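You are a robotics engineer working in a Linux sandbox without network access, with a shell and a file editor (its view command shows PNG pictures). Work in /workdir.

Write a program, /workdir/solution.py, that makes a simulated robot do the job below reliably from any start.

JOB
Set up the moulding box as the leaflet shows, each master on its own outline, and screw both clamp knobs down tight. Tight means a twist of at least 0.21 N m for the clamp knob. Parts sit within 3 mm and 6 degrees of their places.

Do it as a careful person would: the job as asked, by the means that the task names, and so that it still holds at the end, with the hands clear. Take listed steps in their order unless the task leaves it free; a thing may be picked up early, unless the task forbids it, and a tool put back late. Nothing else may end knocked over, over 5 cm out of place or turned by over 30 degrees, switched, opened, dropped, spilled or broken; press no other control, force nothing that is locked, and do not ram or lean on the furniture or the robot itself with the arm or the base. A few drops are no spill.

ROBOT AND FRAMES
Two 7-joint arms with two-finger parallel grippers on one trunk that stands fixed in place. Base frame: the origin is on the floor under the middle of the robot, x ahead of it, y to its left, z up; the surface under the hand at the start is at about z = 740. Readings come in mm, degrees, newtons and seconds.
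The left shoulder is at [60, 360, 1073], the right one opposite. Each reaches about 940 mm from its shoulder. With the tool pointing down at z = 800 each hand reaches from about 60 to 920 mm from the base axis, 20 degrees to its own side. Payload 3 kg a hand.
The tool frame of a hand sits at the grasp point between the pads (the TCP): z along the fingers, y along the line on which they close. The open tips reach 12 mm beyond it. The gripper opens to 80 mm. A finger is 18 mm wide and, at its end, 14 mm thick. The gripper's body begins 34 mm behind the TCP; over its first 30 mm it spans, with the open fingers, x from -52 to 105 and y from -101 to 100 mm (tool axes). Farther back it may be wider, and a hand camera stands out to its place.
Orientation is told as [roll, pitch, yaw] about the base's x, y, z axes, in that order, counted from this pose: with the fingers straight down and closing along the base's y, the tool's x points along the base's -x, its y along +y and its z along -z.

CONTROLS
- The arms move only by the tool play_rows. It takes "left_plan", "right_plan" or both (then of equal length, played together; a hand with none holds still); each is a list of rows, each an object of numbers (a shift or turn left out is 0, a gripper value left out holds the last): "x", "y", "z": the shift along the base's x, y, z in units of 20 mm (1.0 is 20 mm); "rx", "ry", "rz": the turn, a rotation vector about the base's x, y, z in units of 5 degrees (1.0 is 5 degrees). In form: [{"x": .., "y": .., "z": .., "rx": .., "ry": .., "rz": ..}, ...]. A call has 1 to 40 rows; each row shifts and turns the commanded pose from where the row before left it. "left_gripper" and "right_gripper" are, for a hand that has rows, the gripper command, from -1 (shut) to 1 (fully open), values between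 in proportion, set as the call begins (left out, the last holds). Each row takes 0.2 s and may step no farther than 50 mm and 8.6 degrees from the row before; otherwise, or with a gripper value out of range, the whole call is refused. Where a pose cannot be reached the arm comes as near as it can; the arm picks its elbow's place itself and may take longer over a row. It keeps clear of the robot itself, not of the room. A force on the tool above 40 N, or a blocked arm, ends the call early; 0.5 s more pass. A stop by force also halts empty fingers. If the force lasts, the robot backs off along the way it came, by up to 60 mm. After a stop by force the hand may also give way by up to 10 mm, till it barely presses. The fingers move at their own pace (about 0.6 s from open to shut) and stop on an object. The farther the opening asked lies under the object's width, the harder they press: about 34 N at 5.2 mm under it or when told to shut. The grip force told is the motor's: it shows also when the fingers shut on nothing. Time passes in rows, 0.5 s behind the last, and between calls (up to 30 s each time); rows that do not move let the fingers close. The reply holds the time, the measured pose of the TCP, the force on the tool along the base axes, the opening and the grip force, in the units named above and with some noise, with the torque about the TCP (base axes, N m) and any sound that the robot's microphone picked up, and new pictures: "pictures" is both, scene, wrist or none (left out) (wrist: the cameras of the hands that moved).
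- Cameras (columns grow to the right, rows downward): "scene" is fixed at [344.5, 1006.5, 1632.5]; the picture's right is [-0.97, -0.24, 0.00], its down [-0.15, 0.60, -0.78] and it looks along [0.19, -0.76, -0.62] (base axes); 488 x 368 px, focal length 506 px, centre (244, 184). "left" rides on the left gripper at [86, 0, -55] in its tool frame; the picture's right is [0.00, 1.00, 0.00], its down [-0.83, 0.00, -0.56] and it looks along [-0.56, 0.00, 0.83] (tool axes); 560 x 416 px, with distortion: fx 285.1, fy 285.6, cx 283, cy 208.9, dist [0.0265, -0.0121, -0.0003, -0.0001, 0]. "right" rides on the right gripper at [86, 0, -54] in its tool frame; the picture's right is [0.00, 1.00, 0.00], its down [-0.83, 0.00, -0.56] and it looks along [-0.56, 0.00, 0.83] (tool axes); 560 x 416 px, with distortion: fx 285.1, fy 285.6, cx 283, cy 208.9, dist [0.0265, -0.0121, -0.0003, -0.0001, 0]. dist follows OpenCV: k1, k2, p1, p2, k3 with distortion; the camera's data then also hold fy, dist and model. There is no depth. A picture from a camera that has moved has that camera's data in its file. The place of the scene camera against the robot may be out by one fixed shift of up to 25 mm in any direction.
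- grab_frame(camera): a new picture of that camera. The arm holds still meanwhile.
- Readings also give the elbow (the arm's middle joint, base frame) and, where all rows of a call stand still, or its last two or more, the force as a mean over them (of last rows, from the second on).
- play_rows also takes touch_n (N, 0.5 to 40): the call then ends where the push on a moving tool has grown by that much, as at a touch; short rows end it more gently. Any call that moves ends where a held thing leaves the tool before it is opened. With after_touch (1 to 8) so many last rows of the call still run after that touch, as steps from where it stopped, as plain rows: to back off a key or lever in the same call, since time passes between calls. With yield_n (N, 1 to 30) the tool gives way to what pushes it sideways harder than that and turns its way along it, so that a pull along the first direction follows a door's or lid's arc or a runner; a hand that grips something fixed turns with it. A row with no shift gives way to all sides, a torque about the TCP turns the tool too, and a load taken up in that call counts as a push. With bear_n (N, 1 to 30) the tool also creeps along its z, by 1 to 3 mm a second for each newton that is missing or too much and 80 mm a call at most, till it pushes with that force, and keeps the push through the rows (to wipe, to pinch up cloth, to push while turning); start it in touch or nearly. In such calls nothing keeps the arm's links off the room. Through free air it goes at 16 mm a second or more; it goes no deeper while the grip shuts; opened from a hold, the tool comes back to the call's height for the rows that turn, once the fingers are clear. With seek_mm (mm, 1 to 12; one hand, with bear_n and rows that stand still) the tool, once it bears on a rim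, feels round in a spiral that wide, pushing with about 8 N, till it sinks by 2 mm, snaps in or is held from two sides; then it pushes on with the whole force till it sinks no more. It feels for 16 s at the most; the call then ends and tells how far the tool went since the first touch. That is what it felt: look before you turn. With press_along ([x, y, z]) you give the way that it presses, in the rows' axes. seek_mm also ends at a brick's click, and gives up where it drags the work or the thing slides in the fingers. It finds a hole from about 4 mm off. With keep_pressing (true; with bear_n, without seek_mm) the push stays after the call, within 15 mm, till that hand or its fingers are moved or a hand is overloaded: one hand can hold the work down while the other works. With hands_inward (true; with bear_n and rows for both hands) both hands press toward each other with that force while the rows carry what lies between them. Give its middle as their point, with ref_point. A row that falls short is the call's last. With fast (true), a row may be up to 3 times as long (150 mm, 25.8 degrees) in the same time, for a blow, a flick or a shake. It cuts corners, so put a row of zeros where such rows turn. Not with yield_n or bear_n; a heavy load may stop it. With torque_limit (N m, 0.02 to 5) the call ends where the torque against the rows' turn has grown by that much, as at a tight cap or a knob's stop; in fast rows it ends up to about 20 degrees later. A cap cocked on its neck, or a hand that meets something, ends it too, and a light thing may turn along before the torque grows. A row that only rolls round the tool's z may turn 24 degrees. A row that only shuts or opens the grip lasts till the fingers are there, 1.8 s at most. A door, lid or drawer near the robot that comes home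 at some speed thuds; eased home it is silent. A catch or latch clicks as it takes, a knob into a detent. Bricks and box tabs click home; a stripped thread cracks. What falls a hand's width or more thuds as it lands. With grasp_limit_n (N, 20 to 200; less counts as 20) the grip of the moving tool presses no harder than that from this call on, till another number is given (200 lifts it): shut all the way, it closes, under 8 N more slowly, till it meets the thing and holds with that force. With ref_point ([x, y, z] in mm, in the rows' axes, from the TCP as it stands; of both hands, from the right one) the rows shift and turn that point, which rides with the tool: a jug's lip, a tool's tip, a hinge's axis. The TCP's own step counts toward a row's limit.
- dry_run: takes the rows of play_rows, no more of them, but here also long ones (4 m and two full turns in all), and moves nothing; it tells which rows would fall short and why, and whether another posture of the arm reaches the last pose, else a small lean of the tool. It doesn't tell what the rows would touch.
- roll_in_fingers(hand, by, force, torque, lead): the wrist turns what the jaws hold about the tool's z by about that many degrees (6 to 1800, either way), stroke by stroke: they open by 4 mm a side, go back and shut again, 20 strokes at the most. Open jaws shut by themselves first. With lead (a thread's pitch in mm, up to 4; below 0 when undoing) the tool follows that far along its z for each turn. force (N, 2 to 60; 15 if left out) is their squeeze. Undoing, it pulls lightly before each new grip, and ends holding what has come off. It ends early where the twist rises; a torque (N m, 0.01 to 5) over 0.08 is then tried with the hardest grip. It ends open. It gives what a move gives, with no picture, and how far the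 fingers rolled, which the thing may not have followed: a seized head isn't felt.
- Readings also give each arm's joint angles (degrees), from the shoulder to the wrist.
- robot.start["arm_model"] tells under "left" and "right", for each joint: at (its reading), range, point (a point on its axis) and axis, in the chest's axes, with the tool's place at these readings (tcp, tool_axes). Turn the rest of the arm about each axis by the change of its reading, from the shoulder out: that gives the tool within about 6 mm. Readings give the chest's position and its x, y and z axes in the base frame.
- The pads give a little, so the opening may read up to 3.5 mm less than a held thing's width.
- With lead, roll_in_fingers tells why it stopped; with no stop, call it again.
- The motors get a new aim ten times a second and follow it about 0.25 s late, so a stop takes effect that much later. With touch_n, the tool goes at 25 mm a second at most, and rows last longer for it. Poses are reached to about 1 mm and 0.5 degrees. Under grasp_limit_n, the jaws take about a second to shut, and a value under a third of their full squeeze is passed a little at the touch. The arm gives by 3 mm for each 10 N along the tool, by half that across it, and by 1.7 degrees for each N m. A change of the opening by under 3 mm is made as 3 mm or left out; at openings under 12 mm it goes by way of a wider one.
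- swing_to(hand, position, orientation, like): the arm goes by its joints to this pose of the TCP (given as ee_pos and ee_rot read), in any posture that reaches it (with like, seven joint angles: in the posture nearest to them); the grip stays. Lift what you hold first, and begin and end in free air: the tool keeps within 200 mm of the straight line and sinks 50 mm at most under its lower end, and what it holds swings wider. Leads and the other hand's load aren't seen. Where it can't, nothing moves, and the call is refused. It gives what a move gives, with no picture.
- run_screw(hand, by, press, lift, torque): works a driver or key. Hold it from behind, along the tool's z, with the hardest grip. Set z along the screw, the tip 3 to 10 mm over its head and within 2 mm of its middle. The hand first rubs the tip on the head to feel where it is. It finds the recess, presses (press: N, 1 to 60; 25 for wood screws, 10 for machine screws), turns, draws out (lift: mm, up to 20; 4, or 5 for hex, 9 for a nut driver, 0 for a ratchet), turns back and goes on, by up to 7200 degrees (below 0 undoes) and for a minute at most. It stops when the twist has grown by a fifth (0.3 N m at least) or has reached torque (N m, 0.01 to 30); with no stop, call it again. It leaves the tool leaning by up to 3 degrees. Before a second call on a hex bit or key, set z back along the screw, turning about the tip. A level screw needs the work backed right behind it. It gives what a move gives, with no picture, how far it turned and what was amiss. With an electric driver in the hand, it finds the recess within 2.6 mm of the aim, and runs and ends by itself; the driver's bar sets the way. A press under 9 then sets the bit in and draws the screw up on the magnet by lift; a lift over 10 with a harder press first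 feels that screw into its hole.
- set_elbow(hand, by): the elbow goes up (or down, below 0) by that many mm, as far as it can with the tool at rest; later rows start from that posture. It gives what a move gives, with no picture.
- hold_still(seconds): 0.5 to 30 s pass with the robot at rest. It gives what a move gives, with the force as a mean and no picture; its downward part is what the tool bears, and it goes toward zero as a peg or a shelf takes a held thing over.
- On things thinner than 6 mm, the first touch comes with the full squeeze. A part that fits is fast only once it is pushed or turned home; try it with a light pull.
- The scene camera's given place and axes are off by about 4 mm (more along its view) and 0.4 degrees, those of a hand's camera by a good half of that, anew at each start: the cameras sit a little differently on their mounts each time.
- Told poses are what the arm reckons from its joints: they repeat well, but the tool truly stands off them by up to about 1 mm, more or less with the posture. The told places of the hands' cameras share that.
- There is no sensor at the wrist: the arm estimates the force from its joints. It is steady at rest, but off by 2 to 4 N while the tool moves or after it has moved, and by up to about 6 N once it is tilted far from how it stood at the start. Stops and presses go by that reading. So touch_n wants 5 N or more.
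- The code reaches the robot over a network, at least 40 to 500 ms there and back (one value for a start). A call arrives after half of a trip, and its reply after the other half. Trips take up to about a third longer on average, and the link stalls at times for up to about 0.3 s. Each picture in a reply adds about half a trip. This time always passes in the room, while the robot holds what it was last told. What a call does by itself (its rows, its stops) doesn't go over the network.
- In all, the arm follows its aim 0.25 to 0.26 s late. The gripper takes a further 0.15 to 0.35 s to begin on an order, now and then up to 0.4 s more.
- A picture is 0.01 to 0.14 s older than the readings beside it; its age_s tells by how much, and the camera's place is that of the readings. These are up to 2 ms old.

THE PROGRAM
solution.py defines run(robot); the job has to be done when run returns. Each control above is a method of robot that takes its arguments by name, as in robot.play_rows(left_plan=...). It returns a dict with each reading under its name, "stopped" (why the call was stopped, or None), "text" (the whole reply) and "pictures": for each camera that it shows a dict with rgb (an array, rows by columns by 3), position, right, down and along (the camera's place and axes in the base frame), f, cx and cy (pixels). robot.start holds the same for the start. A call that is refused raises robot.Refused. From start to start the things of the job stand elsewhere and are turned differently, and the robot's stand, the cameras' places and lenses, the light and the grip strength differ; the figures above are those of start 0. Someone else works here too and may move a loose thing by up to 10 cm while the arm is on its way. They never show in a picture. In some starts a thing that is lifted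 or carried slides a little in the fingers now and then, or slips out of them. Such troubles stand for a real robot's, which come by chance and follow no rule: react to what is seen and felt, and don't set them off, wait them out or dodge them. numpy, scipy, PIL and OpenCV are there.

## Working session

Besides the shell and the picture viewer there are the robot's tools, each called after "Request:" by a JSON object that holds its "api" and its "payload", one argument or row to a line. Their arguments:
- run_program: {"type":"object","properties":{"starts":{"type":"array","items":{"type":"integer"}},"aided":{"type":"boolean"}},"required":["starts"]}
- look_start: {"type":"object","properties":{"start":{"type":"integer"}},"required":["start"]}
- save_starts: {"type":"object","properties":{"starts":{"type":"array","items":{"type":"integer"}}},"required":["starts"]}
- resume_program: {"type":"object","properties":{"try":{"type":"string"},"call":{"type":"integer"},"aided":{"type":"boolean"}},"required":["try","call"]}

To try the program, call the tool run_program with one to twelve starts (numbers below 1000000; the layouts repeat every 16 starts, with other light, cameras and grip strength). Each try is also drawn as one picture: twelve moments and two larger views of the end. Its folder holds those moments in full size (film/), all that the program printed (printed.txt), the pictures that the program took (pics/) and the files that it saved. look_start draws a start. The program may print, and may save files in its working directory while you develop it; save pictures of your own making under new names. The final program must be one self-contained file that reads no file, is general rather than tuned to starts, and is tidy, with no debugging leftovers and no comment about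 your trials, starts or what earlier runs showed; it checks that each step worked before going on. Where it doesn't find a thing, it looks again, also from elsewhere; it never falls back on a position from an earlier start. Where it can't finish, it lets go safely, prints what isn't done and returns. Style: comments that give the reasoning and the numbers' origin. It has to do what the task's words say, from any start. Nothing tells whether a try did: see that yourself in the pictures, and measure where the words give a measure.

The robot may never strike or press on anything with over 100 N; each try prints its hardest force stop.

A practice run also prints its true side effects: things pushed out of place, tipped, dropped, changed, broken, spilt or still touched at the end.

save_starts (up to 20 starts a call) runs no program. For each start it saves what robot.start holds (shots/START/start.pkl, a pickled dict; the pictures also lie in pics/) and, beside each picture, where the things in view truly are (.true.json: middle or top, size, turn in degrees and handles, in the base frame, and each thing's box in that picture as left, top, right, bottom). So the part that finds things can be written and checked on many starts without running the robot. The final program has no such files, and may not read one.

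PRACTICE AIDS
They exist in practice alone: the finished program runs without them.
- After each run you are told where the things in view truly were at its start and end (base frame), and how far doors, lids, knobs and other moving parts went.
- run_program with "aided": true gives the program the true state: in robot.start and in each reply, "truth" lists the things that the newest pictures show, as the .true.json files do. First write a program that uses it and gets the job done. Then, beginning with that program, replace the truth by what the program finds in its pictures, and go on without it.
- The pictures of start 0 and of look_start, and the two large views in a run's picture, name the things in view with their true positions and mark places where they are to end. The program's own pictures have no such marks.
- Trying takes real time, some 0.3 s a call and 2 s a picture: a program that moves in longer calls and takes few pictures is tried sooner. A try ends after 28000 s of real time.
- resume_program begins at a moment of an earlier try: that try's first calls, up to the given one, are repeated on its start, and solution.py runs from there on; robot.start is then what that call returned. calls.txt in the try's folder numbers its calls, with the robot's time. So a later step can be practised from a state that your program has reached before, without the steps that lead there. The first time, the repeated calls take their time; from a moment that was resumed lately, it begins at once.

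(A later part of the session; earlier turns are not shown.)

Request:
{"api": "run_program", "payload": {
  "starts": [355,356,357,358,359,360,361,362,363,364,365,366]
}}

```text
start 355: the program ran to its end; ended at 902 s after 260 calls; force stops 0; side effects: none; picture: runs/027_start355/film.png
truly, at the start (base frame, mm): moulding board middle [635.0, 177.0, 782.0], turned -117.0 degrees; frog master middle [624.0, -75.0, 749.0], turned 31.0 degrees; heart master middle [552.0, -135.0, 749.0], turned -178.0 degrees; butterfly master middle [424.0, 262.0, 749.0], turned -147.0 degrees; long wall middle [624.0, 534.0, 762.0], turned -85.0 degrees; end wall middle [481.0, 508.0, 762.0], turned -72.0 degrees; clamp strap middle [445.0, 353.0, 745.0], turned 63.0 degrees; long wall middle [689.0, 533.0, 762.0], turned -91.0 degrees; end wall middle [576.0, 516.0, 762.0], turned -80.0 degrees; clamp strap middle [459.0, -131.0, 745.0], turned -88.0 degrees; clamp knob middle [771.0, -140.0, 748.0], turned -151.0 degrees; clamp knob middle [521.0, -69.0, 748.0], turned -81.0 degrees; leaflet middle [923.0, 122.0, 873.0], turned -100.0 degrees
truly, at the end (base frame, mm): moulding board middle [633.0, 177.0, 782.0], turned -117.0 degrees; frog master middle [659.0, 224.0, 768.0], turned -116.0 degrees; heart master middle [631.0, 179.0, 768.0], turned -118.0 degrees; butterfly master middle [607.0, 130.0, 768.0], turned -117.0 degrees; long wall middle [667.0, 159.0, 776.0], turned -117.0 degrees; end wall middle [593.0, 99.0, 776.0], turned -27.0 degrees; clamp strap middle [685.0, 280.0, 803.0], turned 63.0 degrees; long wall middle [598.0, 195.0, 776.0], turned -117.0 degrees; end wall middle [674.0, 255.0, 776.0], turned -27.0 degrees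; clamp strap middle [580.0, 74.0, 803.0], turned -117.0 degrees; clamp knob middle [579.0, 72.0, 816.0], turned -141.0 degrees; clamp knob middle [687.0, 282.0, 816.0], turned -138.0 degrees; chubby brush middle [458.0, -540.0, 746.0], turned -87.0 degrees; chubby brush middle [506.0, -540.0, 746.0], turned -92.0 degrees; case lid middle [648.0, -510.0, 770.0], turned -90.0 degrees; paint pack middle [538.0, 880.0, 748.0], turned -85.0 degrees

start 356: the program ran to its end; ended at 1017 s after 274 calls; force stops 0; side effects: none; picture: runs/027_start356/film.png
truly, at the start (base frame, mm): moulding board middle [722.0, 141.0, 782.0], turned -86.0 degrees; frog master middle [627.0, -197.0, 749.0], turned 49.0 degrees; heart master middle [752.0, -157.0, 749.0], turned -128.0 degrees; butterfly master middle [793.0, -261.0, 749.0], turned 34.0 degrees; long wall middle [689.0, 432.0, 762.0], turned -91.0 degrees; end wall middle [541.0, 456.0, 762.0], turned -102.0 degrees; clamp strap middle [514.0, 84.0, 745.0], turned 145.0 degrees; long wall middle [798.0, 467.0, 762.0], turned -111.0 degrees; end wall middle [586.0, 435.0, 762.0], turned -95.0 degrees; clamp strap middle [576.0, 274.0, 745.0], turned 159.0 degrees; clamp knob middle [804.0, -92.0, 748.0], turned 8.0 degrees; clamp knob middle [541.0, -48.0, 748.0], turned 152.0 degrees
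truly, at the end (base frame, mm): moulding board middle [719.0, 141.0, 782.0], turned -85.0 degrees; frog master middle [716.0, 195.0, 768.0], turned -85.0 degrees; heart master middle [716.0, 141.0, 768.0], turned -86.0 degrees; butterfly master middle [722.0, 87.0, 768.0], turned -85.0 degrees; long wall middle [680.0, 138.0, 776.0], turned -85.0 degrees; end wall middle [727.0, 54.0, 776.0], turned 5.0 degrees; clamp strap middle [729.0, 26.0, 803.0], turned -85.0 degrees; long wall middle [758.0, 144.0, 776.0], turned -85.0 degrees; end wall middle [712.0, 229.0, 776.0], turned 5.0 degrees; clamp strap middle [710.0, 256.0, 803.0], turned 95.0 degrees; clamp knob middle [729.0, 23.0, 816.0], turned 9.0 degrees; clamp knob middle [709.0, 258.0, 816.0], turned 133.0 degrees; chubby brush middle [508.0, -590.0, 746.0], turned -87.0 degrees; chubby brush middle [556.0, -590.0, 746.0], turned -92.0 degrees; case lid middle [698.0, -560.0, 770.0], turned -90.0 degrees

start 357: the program ran to its end; ended at 1013 s after 271 calls; force stops 0; side effects: none; picture: runs/027_start357/film.png
truly, at the start (base frame, mm): moulding board middle [737.0, 46.0, 782.0], turned 88.0 degrees; frog master middle [566.0, -296.0, 749.0], turned 23.0 degrees; heart master middle [551.0, -210.0, 749.0], turned -34.0 degrees; butterfly master middle [847.0, -202.0, 749.0], turned 113.0 degrees; long wall middle [690.0, 428.0, 762.0], turned -78.0 degrees; end wall middle [556.0, 387.0, 762.0], turned -115.0 degrees; clamp strap middle [590.0, -124.0, 745.0], turned 46.0 degrees; long wall middle [799.0, 407.0, 762.0], turned -127.0 degrees; end wall middle [636.0, 350.0, 762.0], turned -89.0 degrees; clamp strap middle [578.0, -24.0, 745.0], turned 151.0 degrees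; clamp knob middle [549.0, 75.0, 748.0], turned -165.0 degrees; clamp knob middle [650.0, -309.0, 748.0], turned -64.0 degrees; leaflet middle [1004.0, 39.0, 873.0], turned -90.0 degrees; case lid middle [698.0, -610.0, 770.0], turned -90.0 degrees; chubby brush middle [556.0, -640.0, 746.0], turned -92.0 degrees; chubby brush middle [508.0, -640.0, 746.0], turned -87.0 degrees
truly, at the end (base frame, mm): moulding board middle [736.0, 45.0, 782.0], turned 88.0 degrees; frog master middle [733.0, -9.0, 768.0], turned 88.0 degrees; heart master middle [739.0, 45.0, 768.0], turned 88.0 degrees; butterfly master middle [739.0, 99.0, 768.0], turned 88.0 degrees; long wall middle [775.0, 44.0, 776.0], turned -92.0 degrees; end wall middle [733.0, -43.0, 776.0], turned 178.0 degrees; clamp strap middle [740.0, 161.0, 803.0], turned 89.0 degrees; long wall middle [697.0, 47.0, 776.0], turned 88.0 degrees; end wall middle [739.0, 133.0, 776.0], turned -2.0 degrees; clamp strap middle [732.0, -70.0, 803.0], turned -93.0 degrees; clamp knob middle [740.0, 163.0, 816.0], turned 65.0 degrees; clamp knob middle [732.0, -72.0, 816.0], turned -110.0 degrees; chubby brush middle [508.0, -640.0, 746.0], turned -87.0 degrees; chubby brush middle [556.0, -640.0, 746.0], turned -92.0 degrees; case lid middle [698.0, -610.0, 770.0], turned -90.0 degrees

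start 358: the program ran to its end; ended at 962 s after 269 calls; force stops 0; side effects: none; picture: runs/027_start358/film.png
truly, at the start (base frame, mm): moulding board middle [688.0, 110.0, 782.0], turned -86.0 degrees; frog master middle [515.0, -279.0, 749.0], turned 169.0 degrees; heart master middle [468.0, -100.0, 749.0], turned 78.0 degrees; butterfly master middle [650.0, -123.0, 749.0], turned -66.0 degrees; long wall middle [645.0, 428.0, 762.0], turned -79.0 degrees; end wall middle [469.0, 357.0, 762.0], turned -73.0 degrees; clamp strap middle [561.0, -143.0, 745.0], turned 17.0 degrees; long wall middle [744.0, 450.0, 762.0], turned -89.0 degrees; end wall middle [587.0, 359.0, 762.0], turned -104.0 degrees; clamp strap middle [529.0, 41.0, 745.0], turned 144.0 degrees; clamp knob middle [726.0, -192.0, 748.0], turned 56.0 degrees; clamp knob middle [630.0, -251.0, 748.0], turned 168.0 degrees
truly, at the end (base frame, mm): moulding board middle [685.0, 110.0, 782.0], turned -87.0 degrees; frog master middle [684.0, 163.0, 768.0], turned -86.0 degrees; heart master middle [683.0, 110.0, 768.0], turned -86.0 degrees; butterfly master middle [687.0, 56.0, 768.0], turned -88.0 degrees; long wall middle [647.0, 107.0, 776.0], turned -87.0 degrees; end wall middle [691.0, 21.0, 776.0], turned 3.0 degrees; clamp strap middle [692.0, -5.0, 803.0], turned -87.0 degrees; long wall middle [725.0, 112.0, 776.0], turned -87.0 degrees; end wall middle [680.0, 198.0, 776.0], turned 3.0 degrees; clamp strap middle [679.0, 225.0, 803.0], turned 94.0 degrees; clamp knob middle [678.0, 228.0, 816.0], turned 71.0 degrees; clamp knob middle [692.0, -8.0, 816.0], turned -163.0 degrees; chubby brush middle [458.0, -590.0, 746.0], turned -87.0 degrees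; chubby brush middle [506.0, -590.0, 746.0], turned -92.0 degrees; case lid middle [648.0, -560.0, 770.0], turned -90.0 degrees; paint pack middle [538.0, 830.0, 748.0], turned -85.0 degrees

start 359: the program ran to its end; ended at 1041 s after 258 calls; force stops 0; side effects: none; picture: runs/027_start359/film.png
truly, at the start (base frame, mm): moulding board middle [659.0, 49.0, 782.0], turned -93.0 degrees; frog master middle [511.0, -187.0, 749.0], turned 48.0 degrees; heart master middle [595.0, -202.0, 749.0], turned 104.0 degrees; butterfly master middle [717.0, -340.0, 749.0], turned 36.0 degrees; long wall middle [696.0, 365.0, 762.0], turned -95.0 degrees; end wall middle [519.0, 210.0, 762.0], turned -81.0 degrees; clamp strap middle [563.0, 440.0, 745.0], turned 30.0 degrees; long wall middle [792.0, 318.0, 762.0], turned -85.0 degrees; end wall middle [631.0, 322.0, 762.0], turned -95.0 degrees; clamp strap middle [723.0, -245.0, 745.0], turned 44.0 degrees; clamp knob middle [518.0, -328.0, 748.0], turned 94.0 degrees; clamp knob middle [778.0, -27.0, 748.0], turned 177.0 degrees
truly, at the end (base frame, mm): moulding board middle [657.0, 47.0, 782.0], turned -93.0 degrees; frog master middle [660.0, 100.0, 768.0], turned -93.0 degrees; heart master middle [654.0, 47.0, 768.0], turned -94.0 degrees; butterfly master middle [653.0, -7.0, 768.0], turned -92.0 degrees; long wall middle [619.0, 48.0, 776.0], turned -93.0 degrees; end wall middle [661.0, 135.0, 776.0], turned -2.0 degrees; clamp strap middle [652.0, -69.0, 803.0], turned -93.0 degrees; long wall middle [696.0, 45.0, 776.0], turned -93.0 degrees; end wall middle [654.0, -41.0, 776.0], turned -2.0 degrees; clamp strap middle [662.0, 162.0, 803.0], turned 87.0 degrees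; clamp knob middle [652.0, -71.0, 816.0], turned 65.0 degrees; clamp knob middle [662.0, 165.0, 816.0], turned -169.0 degrees; chubby brush middle [508.0, -690.0, 746.0], turned -87.0 degrees; chubby brush middle [556.0, -690.0, 746.0], turned -92.0 degrees; paint pack middle [588.0, 730.0, 748.0], turned -85.0 degrees; case lid middle [698.0, -660.0, 770.0], turned -90.0 degrees
truly, parts that move: pink kit box right front ear turns from 90 (shut) to 0 (open) degrees: -0 at the start, -0 to -0 on the way, -0 at the end

start 360: the program ran to its end; ended at 1055 s after 268 calls; force stops 0; side effects: none; picture: runs/027_start360/film.png
truly, at the start (base frame, mm): moulding board middle [714.0, -28.0, 782.0], turned -94.0 degrees; frog master middle [561.0, -55.0, 749.0], turned 63.0 degrees; heart master middle [712.0, -360.0, 749.0], turned -80.0 degrees; butterfly master middle [742.0, -263.0, 749.0], turned -144.0 degrees; long wall middle [673.0, 303.0, 762.0], turned -101.0 degrees; end wall middle [499.0, 281.0, 762.0], turned -87.0 degrees; clamp strap middle [580.0, 107.0, 745.0], turned -87.0 degrees; long wall middle [792.0, 254.0, 762.0], turned -107.0 degrees; end wall middle [602.0, 313.0, 762.0], turned -94.0 degrees; clamp strap middle [556.0, 175.0, 745.0], turned -1.0 degrees; clamp knob middle [571.0, -264.0, 748.0], turned -12.0 degrees; clamp knob middle [629.0, -259.0, 748.0], turned -133.0 degrees; leaflet middle [981.0, -32.0, 873.0], turned -100.0 degrees
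truly, at the end (base frame, mm): moulding board middle [712.0, -29.0, 782.0], turned -94.0 degrees; frog master middle [717.0, 25.0, 768.0], turned -93.0 degrees; heart master middle [709.0, -29.0, 768.0], turned -95.0 degrees; butterfly master middle [707.0, -84.0, 768.0], turned -95.0 degrees; long wall middle [674.0, -27.0, 776.0], turned -94.0 degrees; end wall middle [706.0, -117.0, 776.0], turned 176.0 degrees; clamp strap middle [704.0, -145.0, 803.0], turned -94.0 degrees; long wall middle [751.0, -32.0, 776.0], turned -94.0 degrees; end wall middle [719.0, 59.0, 776.0], turned -4.0 degrees; clamp strap middle [720.0, 87.0, 803.0], turned 86.0 degrees; clamp knob middle [704.0, -147.0, 816.0], turned 5.0 degrees; clamp knob middle [720.0, 89.0, 816.0], turned -113.0 degrees; chubby brush middle [508.0, -740.0, 746.0], turned -87.0 degrees; chubby brush middle [556.0, -740.0, 746.0], turned -92.0 degrees; case lid middle [698.0, -710.0, 770.0], turned -90.0 degrees

start 361: the program ran to its end; ended at 997 s after 278 calls; force stops 0; side effects: none; picture: runs/027_start361/film.png
truly, at the start (base frame, mm): moulding board middle [671.0, 199.0, 782.0], turned 86.0 degrees; frog master middle [547.0, -42.0, 749.0], turned -155.0 degrees; heart master middle [796.0, 150.0, 749.0], turned -99.0 degrees; butterfly master middle [842.0, -38.0, 749.0], turned 92.0 degrees; long wall middle [677.0, 493.0, 762.0], turned -82.0 degrees; end wall middle [546.0, 501.0, 762.0], turned -115.0 degrees; clamp strap middle [513.0, 599.0, 745.0], turned -144.0 degrees; long wall middle [796.0, 415.0, 762.0], turned -89.0 degrees; end wall middle [610.0, 522.0, 762.0], turned -103.0 degrees; clamp strap middle [525.0, 372.0, 745.0], turned -165.0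 degrees; clamp knob middle [656.0, -95.0, 748.0], turned -81.0 degrees; leaflet middle [994.0, 104.0, 873.0], turned -94.0 degrees
truly, at the end (base frame, mm): moulding board middle [669.0, 199.0, 782.0], turned 86.0 degrees; frog master middle [664.0, 146.0, 768.0], turned 85.0 degrees; heart master middle [672.0, 198.0, 768.0], turned 86.0 degrees; butterfly master middle [674.0, 254.0, 768.0], turned 85.0 degrees; long wall middle [708.0, 197.0, 776.0], turned -94.0 degrees; end wall middle [676.0, 287.0, 776.0], turned 176.0 degrees; clamp strap middle [677.0, 314.0, 803.0], turned 87.0 degrees; long wall middle [631.0, 202.0, 776.0], turned -94.0 degrees; end wall middle [663.0, 112.0, 776.0], turned 176.0 degrees; clamp strap middle [661.0, 84.0, 803.0], turned -94.0 degrees; clamp knob middle [661.0, 81.0, 816.0], turned 127.0 degrees; clamp knob middle [677.0, 317.0, 816.0], turned -117.0 degrees; chubby brush middle [508.0, -540.0, 746.0], turned -87.0 degrees; chubby brush middle [556.0, -540.0, 746.0], turned -92.0 degrees; case lid middle [698.0, -510.0, 770.0], turned -90.0 degrees; paint pack middle [588.0, 880.0, 748.0], turned -85.0 degrees
truly, parts that move: pink kit box right side turns from 90 (shut) to 0 (open) degrees: 0 at the start, 0 to 0 on the way, 0 at the end

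start 362: the program ran to its end; ended at 1073 s after 306 calls; force stops 0; side effects: none; picture: runs/027_start362/film.png
truly, at the start (base frame, mm): moulding board middle [792.0, -112.0, 782.0], turned 93.0 degrees; frog master middle [658.0, -323.0, 749.0], turned 10.0 degrees; heart master middle [534.0, -429.0, 749.0], turned -20.0 degrees; butterfly master middle [923.0, -336.0, 749.0], turned 144.0 degrees; long wall middle [709.0, 291.0, 762.0], turned -89.0 degrees; end wall middle [542.0, 181.0, 762.0], turned -93.0 degrees; clamp strap middle [562.0, -167.0, 745.0], turned 20.0 degrees; long wall middle [756.0, 235.0, 762.0], turned -94.0 degrees; end wall middle [634.0, 245.0, 762.0], turned -110.0 degrees; clamp strap middle [628.0, 1.0, 745.0], turned -177.0 degrees; clamp knob middle [633.0, -409.0, 748.0], turned -107.0 degrees; clamp knob middle [676.0, -241.0, 748.0], turned -175.0 degrees; leaflet middle [1036.0, 33.0, 873.0], turned -102.0 degrees
truly, at the end (base frame, mm): moulding board middle [792.0, -111.0, 782.0], turned 94.0 degrees; frog master middle [794.0, -164.0, 768.0], turned 93.0 degrees; heart master middle [795.0, -112.0, 768.0], turned 93.0 degrees; butterfly master middle [789.0, -57.0, 768.0], turned 93.0 degrees; long wall middle [753.0, -113.0, 776.0], turned -86.0 degrees; end wall middle [797.0, -199.0, 776.0], turned -176.0 degrees; clamp strap middle [798.0, -227.0, 803.0], turned -86.0 degrees; long wall middle [830.0, -108.0, 776.0], turned -86.0 degrees; end wall middle [786.0, -23.0, 776.0], turned 4.0 degrees; clamp strap middle [785.0, 4.0, 803.0], turned 94.0 degrees; clamp knob middle [799.0, -229.0, 816.0], turned -47.0 degrees; clamp knob middle [784.0, 7.0, 816.0], turned -168.0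 degrees; chubby brush middle [558.0, -740.0, 746.0], turned -87.0 degrees; chubby brush middle [606.0, -740.0, 746.0], turned -92.0 degrees
truly, parts that move: pink kit box right front ear turns from 90 (shut) to 0 (open) degrees: -0 at the start, -0 to -0 on the way, -0 at the end

start 363: the program ran to its end; ended at 994 s after 299 calls; force stops 0; side effects: none; picture: runs/027_start363/film.png
truly, at the start (base frame, mm): moulding board middle [764.0, 177.0, 782.0], turned -90.0 degrees; frog master middle [754.0, -150.0, 749.0], turned 81.0 degrees; heart master middle [638.0, 222.0, 749.0], turned 82.0 degrees; butterfly master middle [687.0, -205.0, 749.0], turned -47.0 degrees; long wall middle [750.0, 487.0, 762.0], turned -101.0 degrees; end wall middle [616.0, 462.0, 762.0], turned -88.0 degrees; clamp strap middle [643.0, 357.0, 745.0], turned 92.0 degrees; long wall middle [844.0, 519.0, 762.0], turned -71.0 degrees; end wall middle [557.0, 462.0, 762.0], turned -78.0 degrees; clamp strap middle [745.0, -41.0, 745.0], turned 103.0 degrees; clamp knob middle [617.0, -155.0, 748.0], turned -176.0 degrees; clamp knob middle [812.0, -85.0, 748.0], turned 123.0 degrees
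truly, at the end (base frame, mm): moulding board middle [760.0, 178.0, 782.0], turned -89.0 degrees; frog master middle [760.0, 232.0, 768.0], turned -90.0 degrees; heart master middle [757.0, 179.0, 768.0], turned -89.0 degrees; butterfly master middle [759.0, 124.0, 768.0], turned -90.0 degrees; long wall middle [721.0, 177.0, 776.0], turned -89.0 degrees; end wall middle [761.0, 90.0, 776.0], turned 1.0 degrees; clamp strap middle [762.0, 63.0, 803.0], turned -90.0 degrees; long wall middle [799.0, 178.0, 776.0], turned -89.0 degrees; end wall middle [758.0, 266.0, 776.0], turned 1.0 degrees; clamp strap middle [758.0, 293.0, 803.0], turned 91.0 degrees; clamp knob middle [758.0, 296.0, 816.0], turned -170.0 degrees; clamp knob middle [761.0, 60.0, 816.0], turned 65.0 degrees; chubby brush middle [558.0, -540.0, 746.0], turned -87.0 degrees; chubby brush middle [606.0, -540.0, 746.0], turned -92.0 degrees

start 364: the program ran to its end; ended at 968 s after 280 calls; force stops 0; side effects: none; picture: runs/027_start364/film.png
truly, at the start (base frame, mm): moulding board middle [664.0, 85.0, 782.0], turned -102.0 degrees; frog master middle [522.0, -239.0, 749.0], turned 57.0 degrees; heart master middle [504.0, 19.0, 749.0], turned 29.0 degrees; butterfly master middle [479.0, 175.0, 749.0], turned -157.0 degrees; long wall middle [626.0, 372.0, 762.0], turned -112.0 degrees; end wall middle [447.0, 389.0, 762.0], turned -97.0 degrees; clamp strap middle [475.0, 258.0, 745.0], turned 160.0 degrees; long wall middle [773.0, 386.0, 762.0], turned -116.0 degrees; end wall middle [525.0, 403.0, 762.0], turned -120.0 degrees; clamp strap middle [448.0, -134.0, 745.0], turned -103.0 degrees; clamp knob middle [818.0, -147.0, 748.0], turned 154.0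 degrees; clamp knob middle [658.0, -204.0, 748.0], turned 104.0 degrees; leaflet middle [955.0, 124.0, 873.0], turned -90.0 degrees
truly, at the end (base frame, mm): moulding board middle [660.0, 85.0, 782.0], turned -101.0 degrees; frog master middle [671.0, 137.0, 768.0], turned -102.0 degrees; heart master middle [657.0, 86.0, 768.0], turned -101.0 degrees; butterfly master middle [648.0, 32.0, 768.0], turned -102.0 degrees; long wall middle [622.0, 93.0, 776.0], turned -101.0 degrees; end wall middle [643.0, -2.0, 776.0], turned -11.0 degrees; clamp strap middle [683.0, 199.0, 803.0], turned 80.0 degrees; long wall middle [698.0, 78.0, 776.0], turned -101.0 degrees; end wall middle [677.0, 171.0, 776.0], turned 169.0 degrees; clamp strap middle [638.0, -29.0, 803.0], turned -101.0 degrees; clamp knob middle [683.0, 201.0, 816.0], turned 122.0 degrees; clamp knob middle [637.0, -31.0, 816.0], turned 118.0 degrees; chubby brush middle [458.0, -590.0, 746.0], turned -87.0 degrees; chubby brush middle [506.0, -590.0, 746.0], turned -92.0 degrees; case lid middle [648.0, -560.0, 770.0], turned -90.0 degrees; paint pack middle [538.0, 830.0, 748.0], turned -85.0 degrees

start 365: the program ran to its end; ended at 1028 s after 297 calls; force stops 0; side effects: none; picture: runs/027_start365/film.png
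truly, at the start (base frame, mm): moulding board middle [593.0, 49.0, 782.0], turned -91.0 degrees; frog master middle [724.0, -161.0, 749.0], turned 85.0 degrees; heart master middle [416.0, 1.0, 749.0], turned 131.0 degrees; butterfly master middle [482.0, 23.0, 749.0], turned -74.0 degrees; long wall middle [720.0, 278.0, 762.0], turned -81.0 degrees; end wall middle [447.0, 340.0, 762.0], turned -91.0 degrees; clamp strap middle [452.0, 203.0, 745.0], turned -91.0 degrees; long wall middle [579.0, 364.0, 762.0], turned -78.0 degrees; end wall middle [500.0, 313.0, 762.0], turned -93.0 degrees; clamp strap middle [614.0, -203.0, 745.0], turned 65.0 degrees; clamp knob middle [441.0, -128.0, 748.0], turned 157.0 degrees; clamp knob middle [546.0, -307.0, 748.0], turned -100.0 degrees
truly, at the end (base frame, mm): moulding board middle [588.0, 47.0, 782.0], turned -92.0 degrees; frog master middle [590.0, 101.0, 768.0], turned -91.0 degrees; heart master middle [585.0, 48.0, 768.0], turned -92.0 degrees; butterfly master middle [585.0, -8.0, 768.0], turned -91.0 degrees; long wall middle [627.0, 46.0, 776.0], turned -92.0 degrees; end wall middle [585.0, -41.0, 776.0], turned -1.0 degrees; clamp strap middle [584.0, -68.0, 803.0], turned -91.0 degrees; long wall middle [549.0, 48.0, 776.0], turned -92.0 degrees; end wall middle [590.0, 135.0, 776.0], turned -1.0 degrees; clamp strap middle [591.0, 163.0, 803.0], turned 88.0 degrees; clamp knob middle [591.0, 165.0, 816.0], turned 130.0 degrees; clamp knob middle [584.0, -71.0, 816.0], turned -54.0 degrees; chubby brush middle [408.0, -690.0, 746.0], turned -87.0 degrees; chubby brush middle [456.0, -690.0, 746.0], turned -92.0 degrees; paint pack middle [488.0, 730.0, 748.0], turned -85.0 degrees; case lid middle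 [598.0, -660.0, 770.0], turned -90.0 degrees
Trouble: the end wall slipped out of the fingers.

start 366: the program ran to its end; ended at 946 s after 271 calls; force stops 0; side effects: none; picture: runs/027_start366/film.png
truly, at the start (base frame, mm): moulding board middle [606.0, 114.0, 782.0], turned -89.0 degrees; frog master middle [413.0, -130.0, 749.0], turned 37.0 degrees; heart master middle [676.0, -264.0, 749.0], turned 15.0 degrees; butterfly master middle [793.0, -178.0, 749.0], turned -103.0 degrees; long wall middle [622.0, 409.0, 762.0], turned -89.0 degrees; end wall middle [522.0, 407.0, 762.0], turned -83.0 degrees; clamp strap middle [789.0, 75.0, 745.0], turned -100.0 degrees; long wall middle [756.0, 402.0, 762.0], turned -83.0 degrees; end wall middle [575.0, 405.0, 762.0], turned -82.0 degrees; clamp strap middle [459.0, 328.0, 745.0], turned 176.0 degrees; clamp knob middle [572.0, -120.0, 748.0], turned -173.0 degrees; clamp knob middle [525.0, -261.0, 748.0], turned 46.0 degrees
truly, at the end (base frame, mm): moulding board middle [605.0, 114.0, 782.0], turned -89.0 degrees; frog master middle [605.0, 169.0, 768.0], turned -88.0 degrees; heart master middle [602.0, 114.0, 768.0], turned -89.0 degrees; butterfly master middle [604.0, 60.0, 768.0], turned -91.0 degrees; long wall middle [643.0, 115.0, 776.0], turned -89.0 degrees; end wall middle [606.0, 27.0, 776.0], turned 1.0 degrees; clamp strap middle [606.0, -1.0, 803.0], turned -89.0 degrees; long wall middle [566.0, 113.0, 776.0], turned -89.0 degrees; end wall middle [603.0, 202.0, 776.0], turned 1.0 degrees; clamp strap middle [603.0, 230.0, 803.0], turned 91.0 degrees; clamp knob middle [603.0, 232.0, 816.0], turned 130.0 degrees; clamp knob middle [606.0,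 -4.0, 816.0], turned 69.0 degrees; chubby brush middle [458.0, -590.0, 746.0], turned -87.0 degrees; chubby brush middle [506.0, -590.0, 746.0], turned -92.0 degrees; case lid middle [648.0, -560.0, 770.0], turned -90.0 degrees
```

```bash
cd /workdir; cat > dev/chk.py <<'E'
# end poses as the run reply tells them (x,y,z,yaw), against the board
import sys,numpy as np
WANT={'f':[(-54,1,768,0)],'h':[(0,-2.75,768,0)],'b':[(54,-1.4,768,0)],'L':[(0,39,776,0),(0,-39,776,0)],'E':[(88.5,0,776,90),(-88.5,0,776,90)],'S':[(116,0,803,0),(-116,0,803,180)],'K':[(118,0,816,0),(-118,0,816,0)]}
SYM={'L':180,'E':180,'K':1}
for line in sys.stdin:
    if not line.strip(): continue
    n,*items=line.split(); B=[float(v) for v in items[0].split(',')]; c,s=np.cos(np.radians(B[2])),np.sin(np.radians(B[2])); worst=[0,0]; used=set()
    for it in items[1:]:
        k=it[0]; x,y,z,a=[float(v) for v in it[1:].split(',')]; p=np.array([c*(x-B[0])+s*(y-B[1]),-s*(x-B[0])+c*(y-B[1]),z])
        w=min(WANT[k],key=lambda w:np.linalg.norm(p-w[:3])); used.add((k,w)); m=SYM.get(k,360)
        worst=np.maximum(worst,[np.linalg.norm(p-w[:3]),abs((a-B[2]-w[3]+m/2)%m-m/2)])
    print(n,len(used),'seats; worst %.1f mm %.0f deg'%tuple(worst))
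E
python3 dev/chk.py <<'E'
355 633,177,-117 f659,224,768,-116 h631,179,768,-118 b607,130,768,-117 L667,159,776,-117 E593,99,776,-27 S685,280,803,63 L598,195,776,-117 E674,255,776,-27 S580,74,803,-117 K579,72,816,0 K687,282,816,0
356 719,141,-85 f716,195,768,-85 h716,141,768,-86 b722,87,768,-85 L680,138,776,-85 E727,54,776,5 S729,26,803,-85 L758,144,776,-85 E712,229,776,5 S710,256,803,95 K729,23,816,0 K709,258,816,0
357 736,45,88 f733,-9,768,88 h739,45,768,88 b739,99,768,88 L775,44,776,-92 E733,-43,776,178 S740,161,803,89 L697,47,776,88 E739,133,776,-2 S732,-70,803,-93 K740,163,816,0 K732,-72,816,0
358 685,110,-87 f684,163,768,-86 h683,110,768,-86 b687,56,768,-88 L647,107,776,-87 E691,21,776,3 S692,-5,803,-87 L725,112,776,-87 E680,198,776,3 S679,225,803,94 K678,228,816,0 K692,-8,816,0
359 657,47,-93 f660,100,768,-93 h654,47,768,-94 b653,-7,768,-92 L619,48,776,-93 E661,135,776,-2 S652,-69,803,-93 L696,45,776,-93 E654,-41,776,-2 S662,162,803,87 K652,-71,816,0 K662,165,816,0
360 712,-29,-94 f717,25,768,-93 h709,-29,768,-95 b707,-84,768,-95 L674,-27,776,-94 E706,-117,776,176 S704,-145,803,-94 L751,-32,776,-94 E719,59,776,-4 S720,87,803,86 K704,-147,816,0 K720,89,816,0
361 669,199,86 f664,146,768,85 h672,198,768,86 b674,254,768,85 L708,197,776,-94 E676,287,776,176 S677,314,803,87 L631,202,776,-94 E663,112,776,176 S661,84,803,-94 K661,81,816,0 K677,317,816,0
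362 792,-111,94 f794,-164,768,93 h795,-112,768,93 b789,-57,768,93 L753,-113,776,-86 E797,-199,776,-176 S798,-227,803,-86 L830,-108,776,-86 E786,-23,776,4 S785,4,803,94 K799,-229,816,0 K784,7,816,0
363 760,178,-89 f760,232,768,-90 h757,179,768,-89 b759,124,768,-90 L721,177,776,-89 E761,90,776,1 S762,63,803,-90 L799,178,776,-89 E758,266,776,1 S758,293,803,91 K758,296,816,0 K761,60,816,0
364 660,85,-101 f671,137,768,-102 h657,86,768,-101 b648,32,768,-102 L622,93,776,-101 E643,-2,776,-11 S683,199,803,80 L698,78,776,-101 E677,171,776,169 S638,-29,803,-101 K683,201,816,0 K637,-31,816,0
365 588,47,-92 f590,101,768,-91 h585,48,768,-92 b585,-8,768,-91 L627,46,776,-92 E585,-41,776,-1 S584,-68,803,-91 L549,48,776,-92 E590,135,776,-1 S591,163,803,88 K591,165,816,0 K584,-71,816,0
366 605,114,-89 f605,169,768,-88 h602,114,768,-89 b604,60,768,-91 L643,115,776,-89 E606,27,776,1 S606,-1,803,-89 L566,113,776,-89 E603,202,776,1 S603,230,803,91 K603,232,816,0 K606,-4,816,0
E
for d in runs/027_*; do echo $d $(grep -c roll_in $d/calls.txt) $(cat $d/printed.txt); done
```

```text
355 11 seats; worst 1.2 mm 1 deg
356 11 seats; worst 1.2 mm 1 deg
357 11 seats; worst 0.9 mm 1 deg
358 11 seats; worst 1.5 mm 1 deg
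359 11 seats; worst 1.7 mm 1 deg
360 11 seats; worst 1.2 mm 1 deg
361 11 seats; worst 1.3 mm 1 deg
362 11 seats; worst 2.1 mm 1 deg
363 11 seats; worst 1.1 mm 1 deg
364 11 seats; worst 0.9 mm 1 deg
365 11 seats; worst 1.2 mm 1 deg
366 11 seats; worst 1.6 mm 2 deg
runs/027_start355 8
runs/027_start356 8
runs/027_start357 8
runs/027_start358 8
runs/027_start359 8
runs/027_start360 8
runs/027_start361 8
runs/027_start362 8
runs/027_start363 8
runs/027_start364 8
runs/027_start365 8 Trouble: the end wall slipped out of the fingers.
runs/027_start366 8
```

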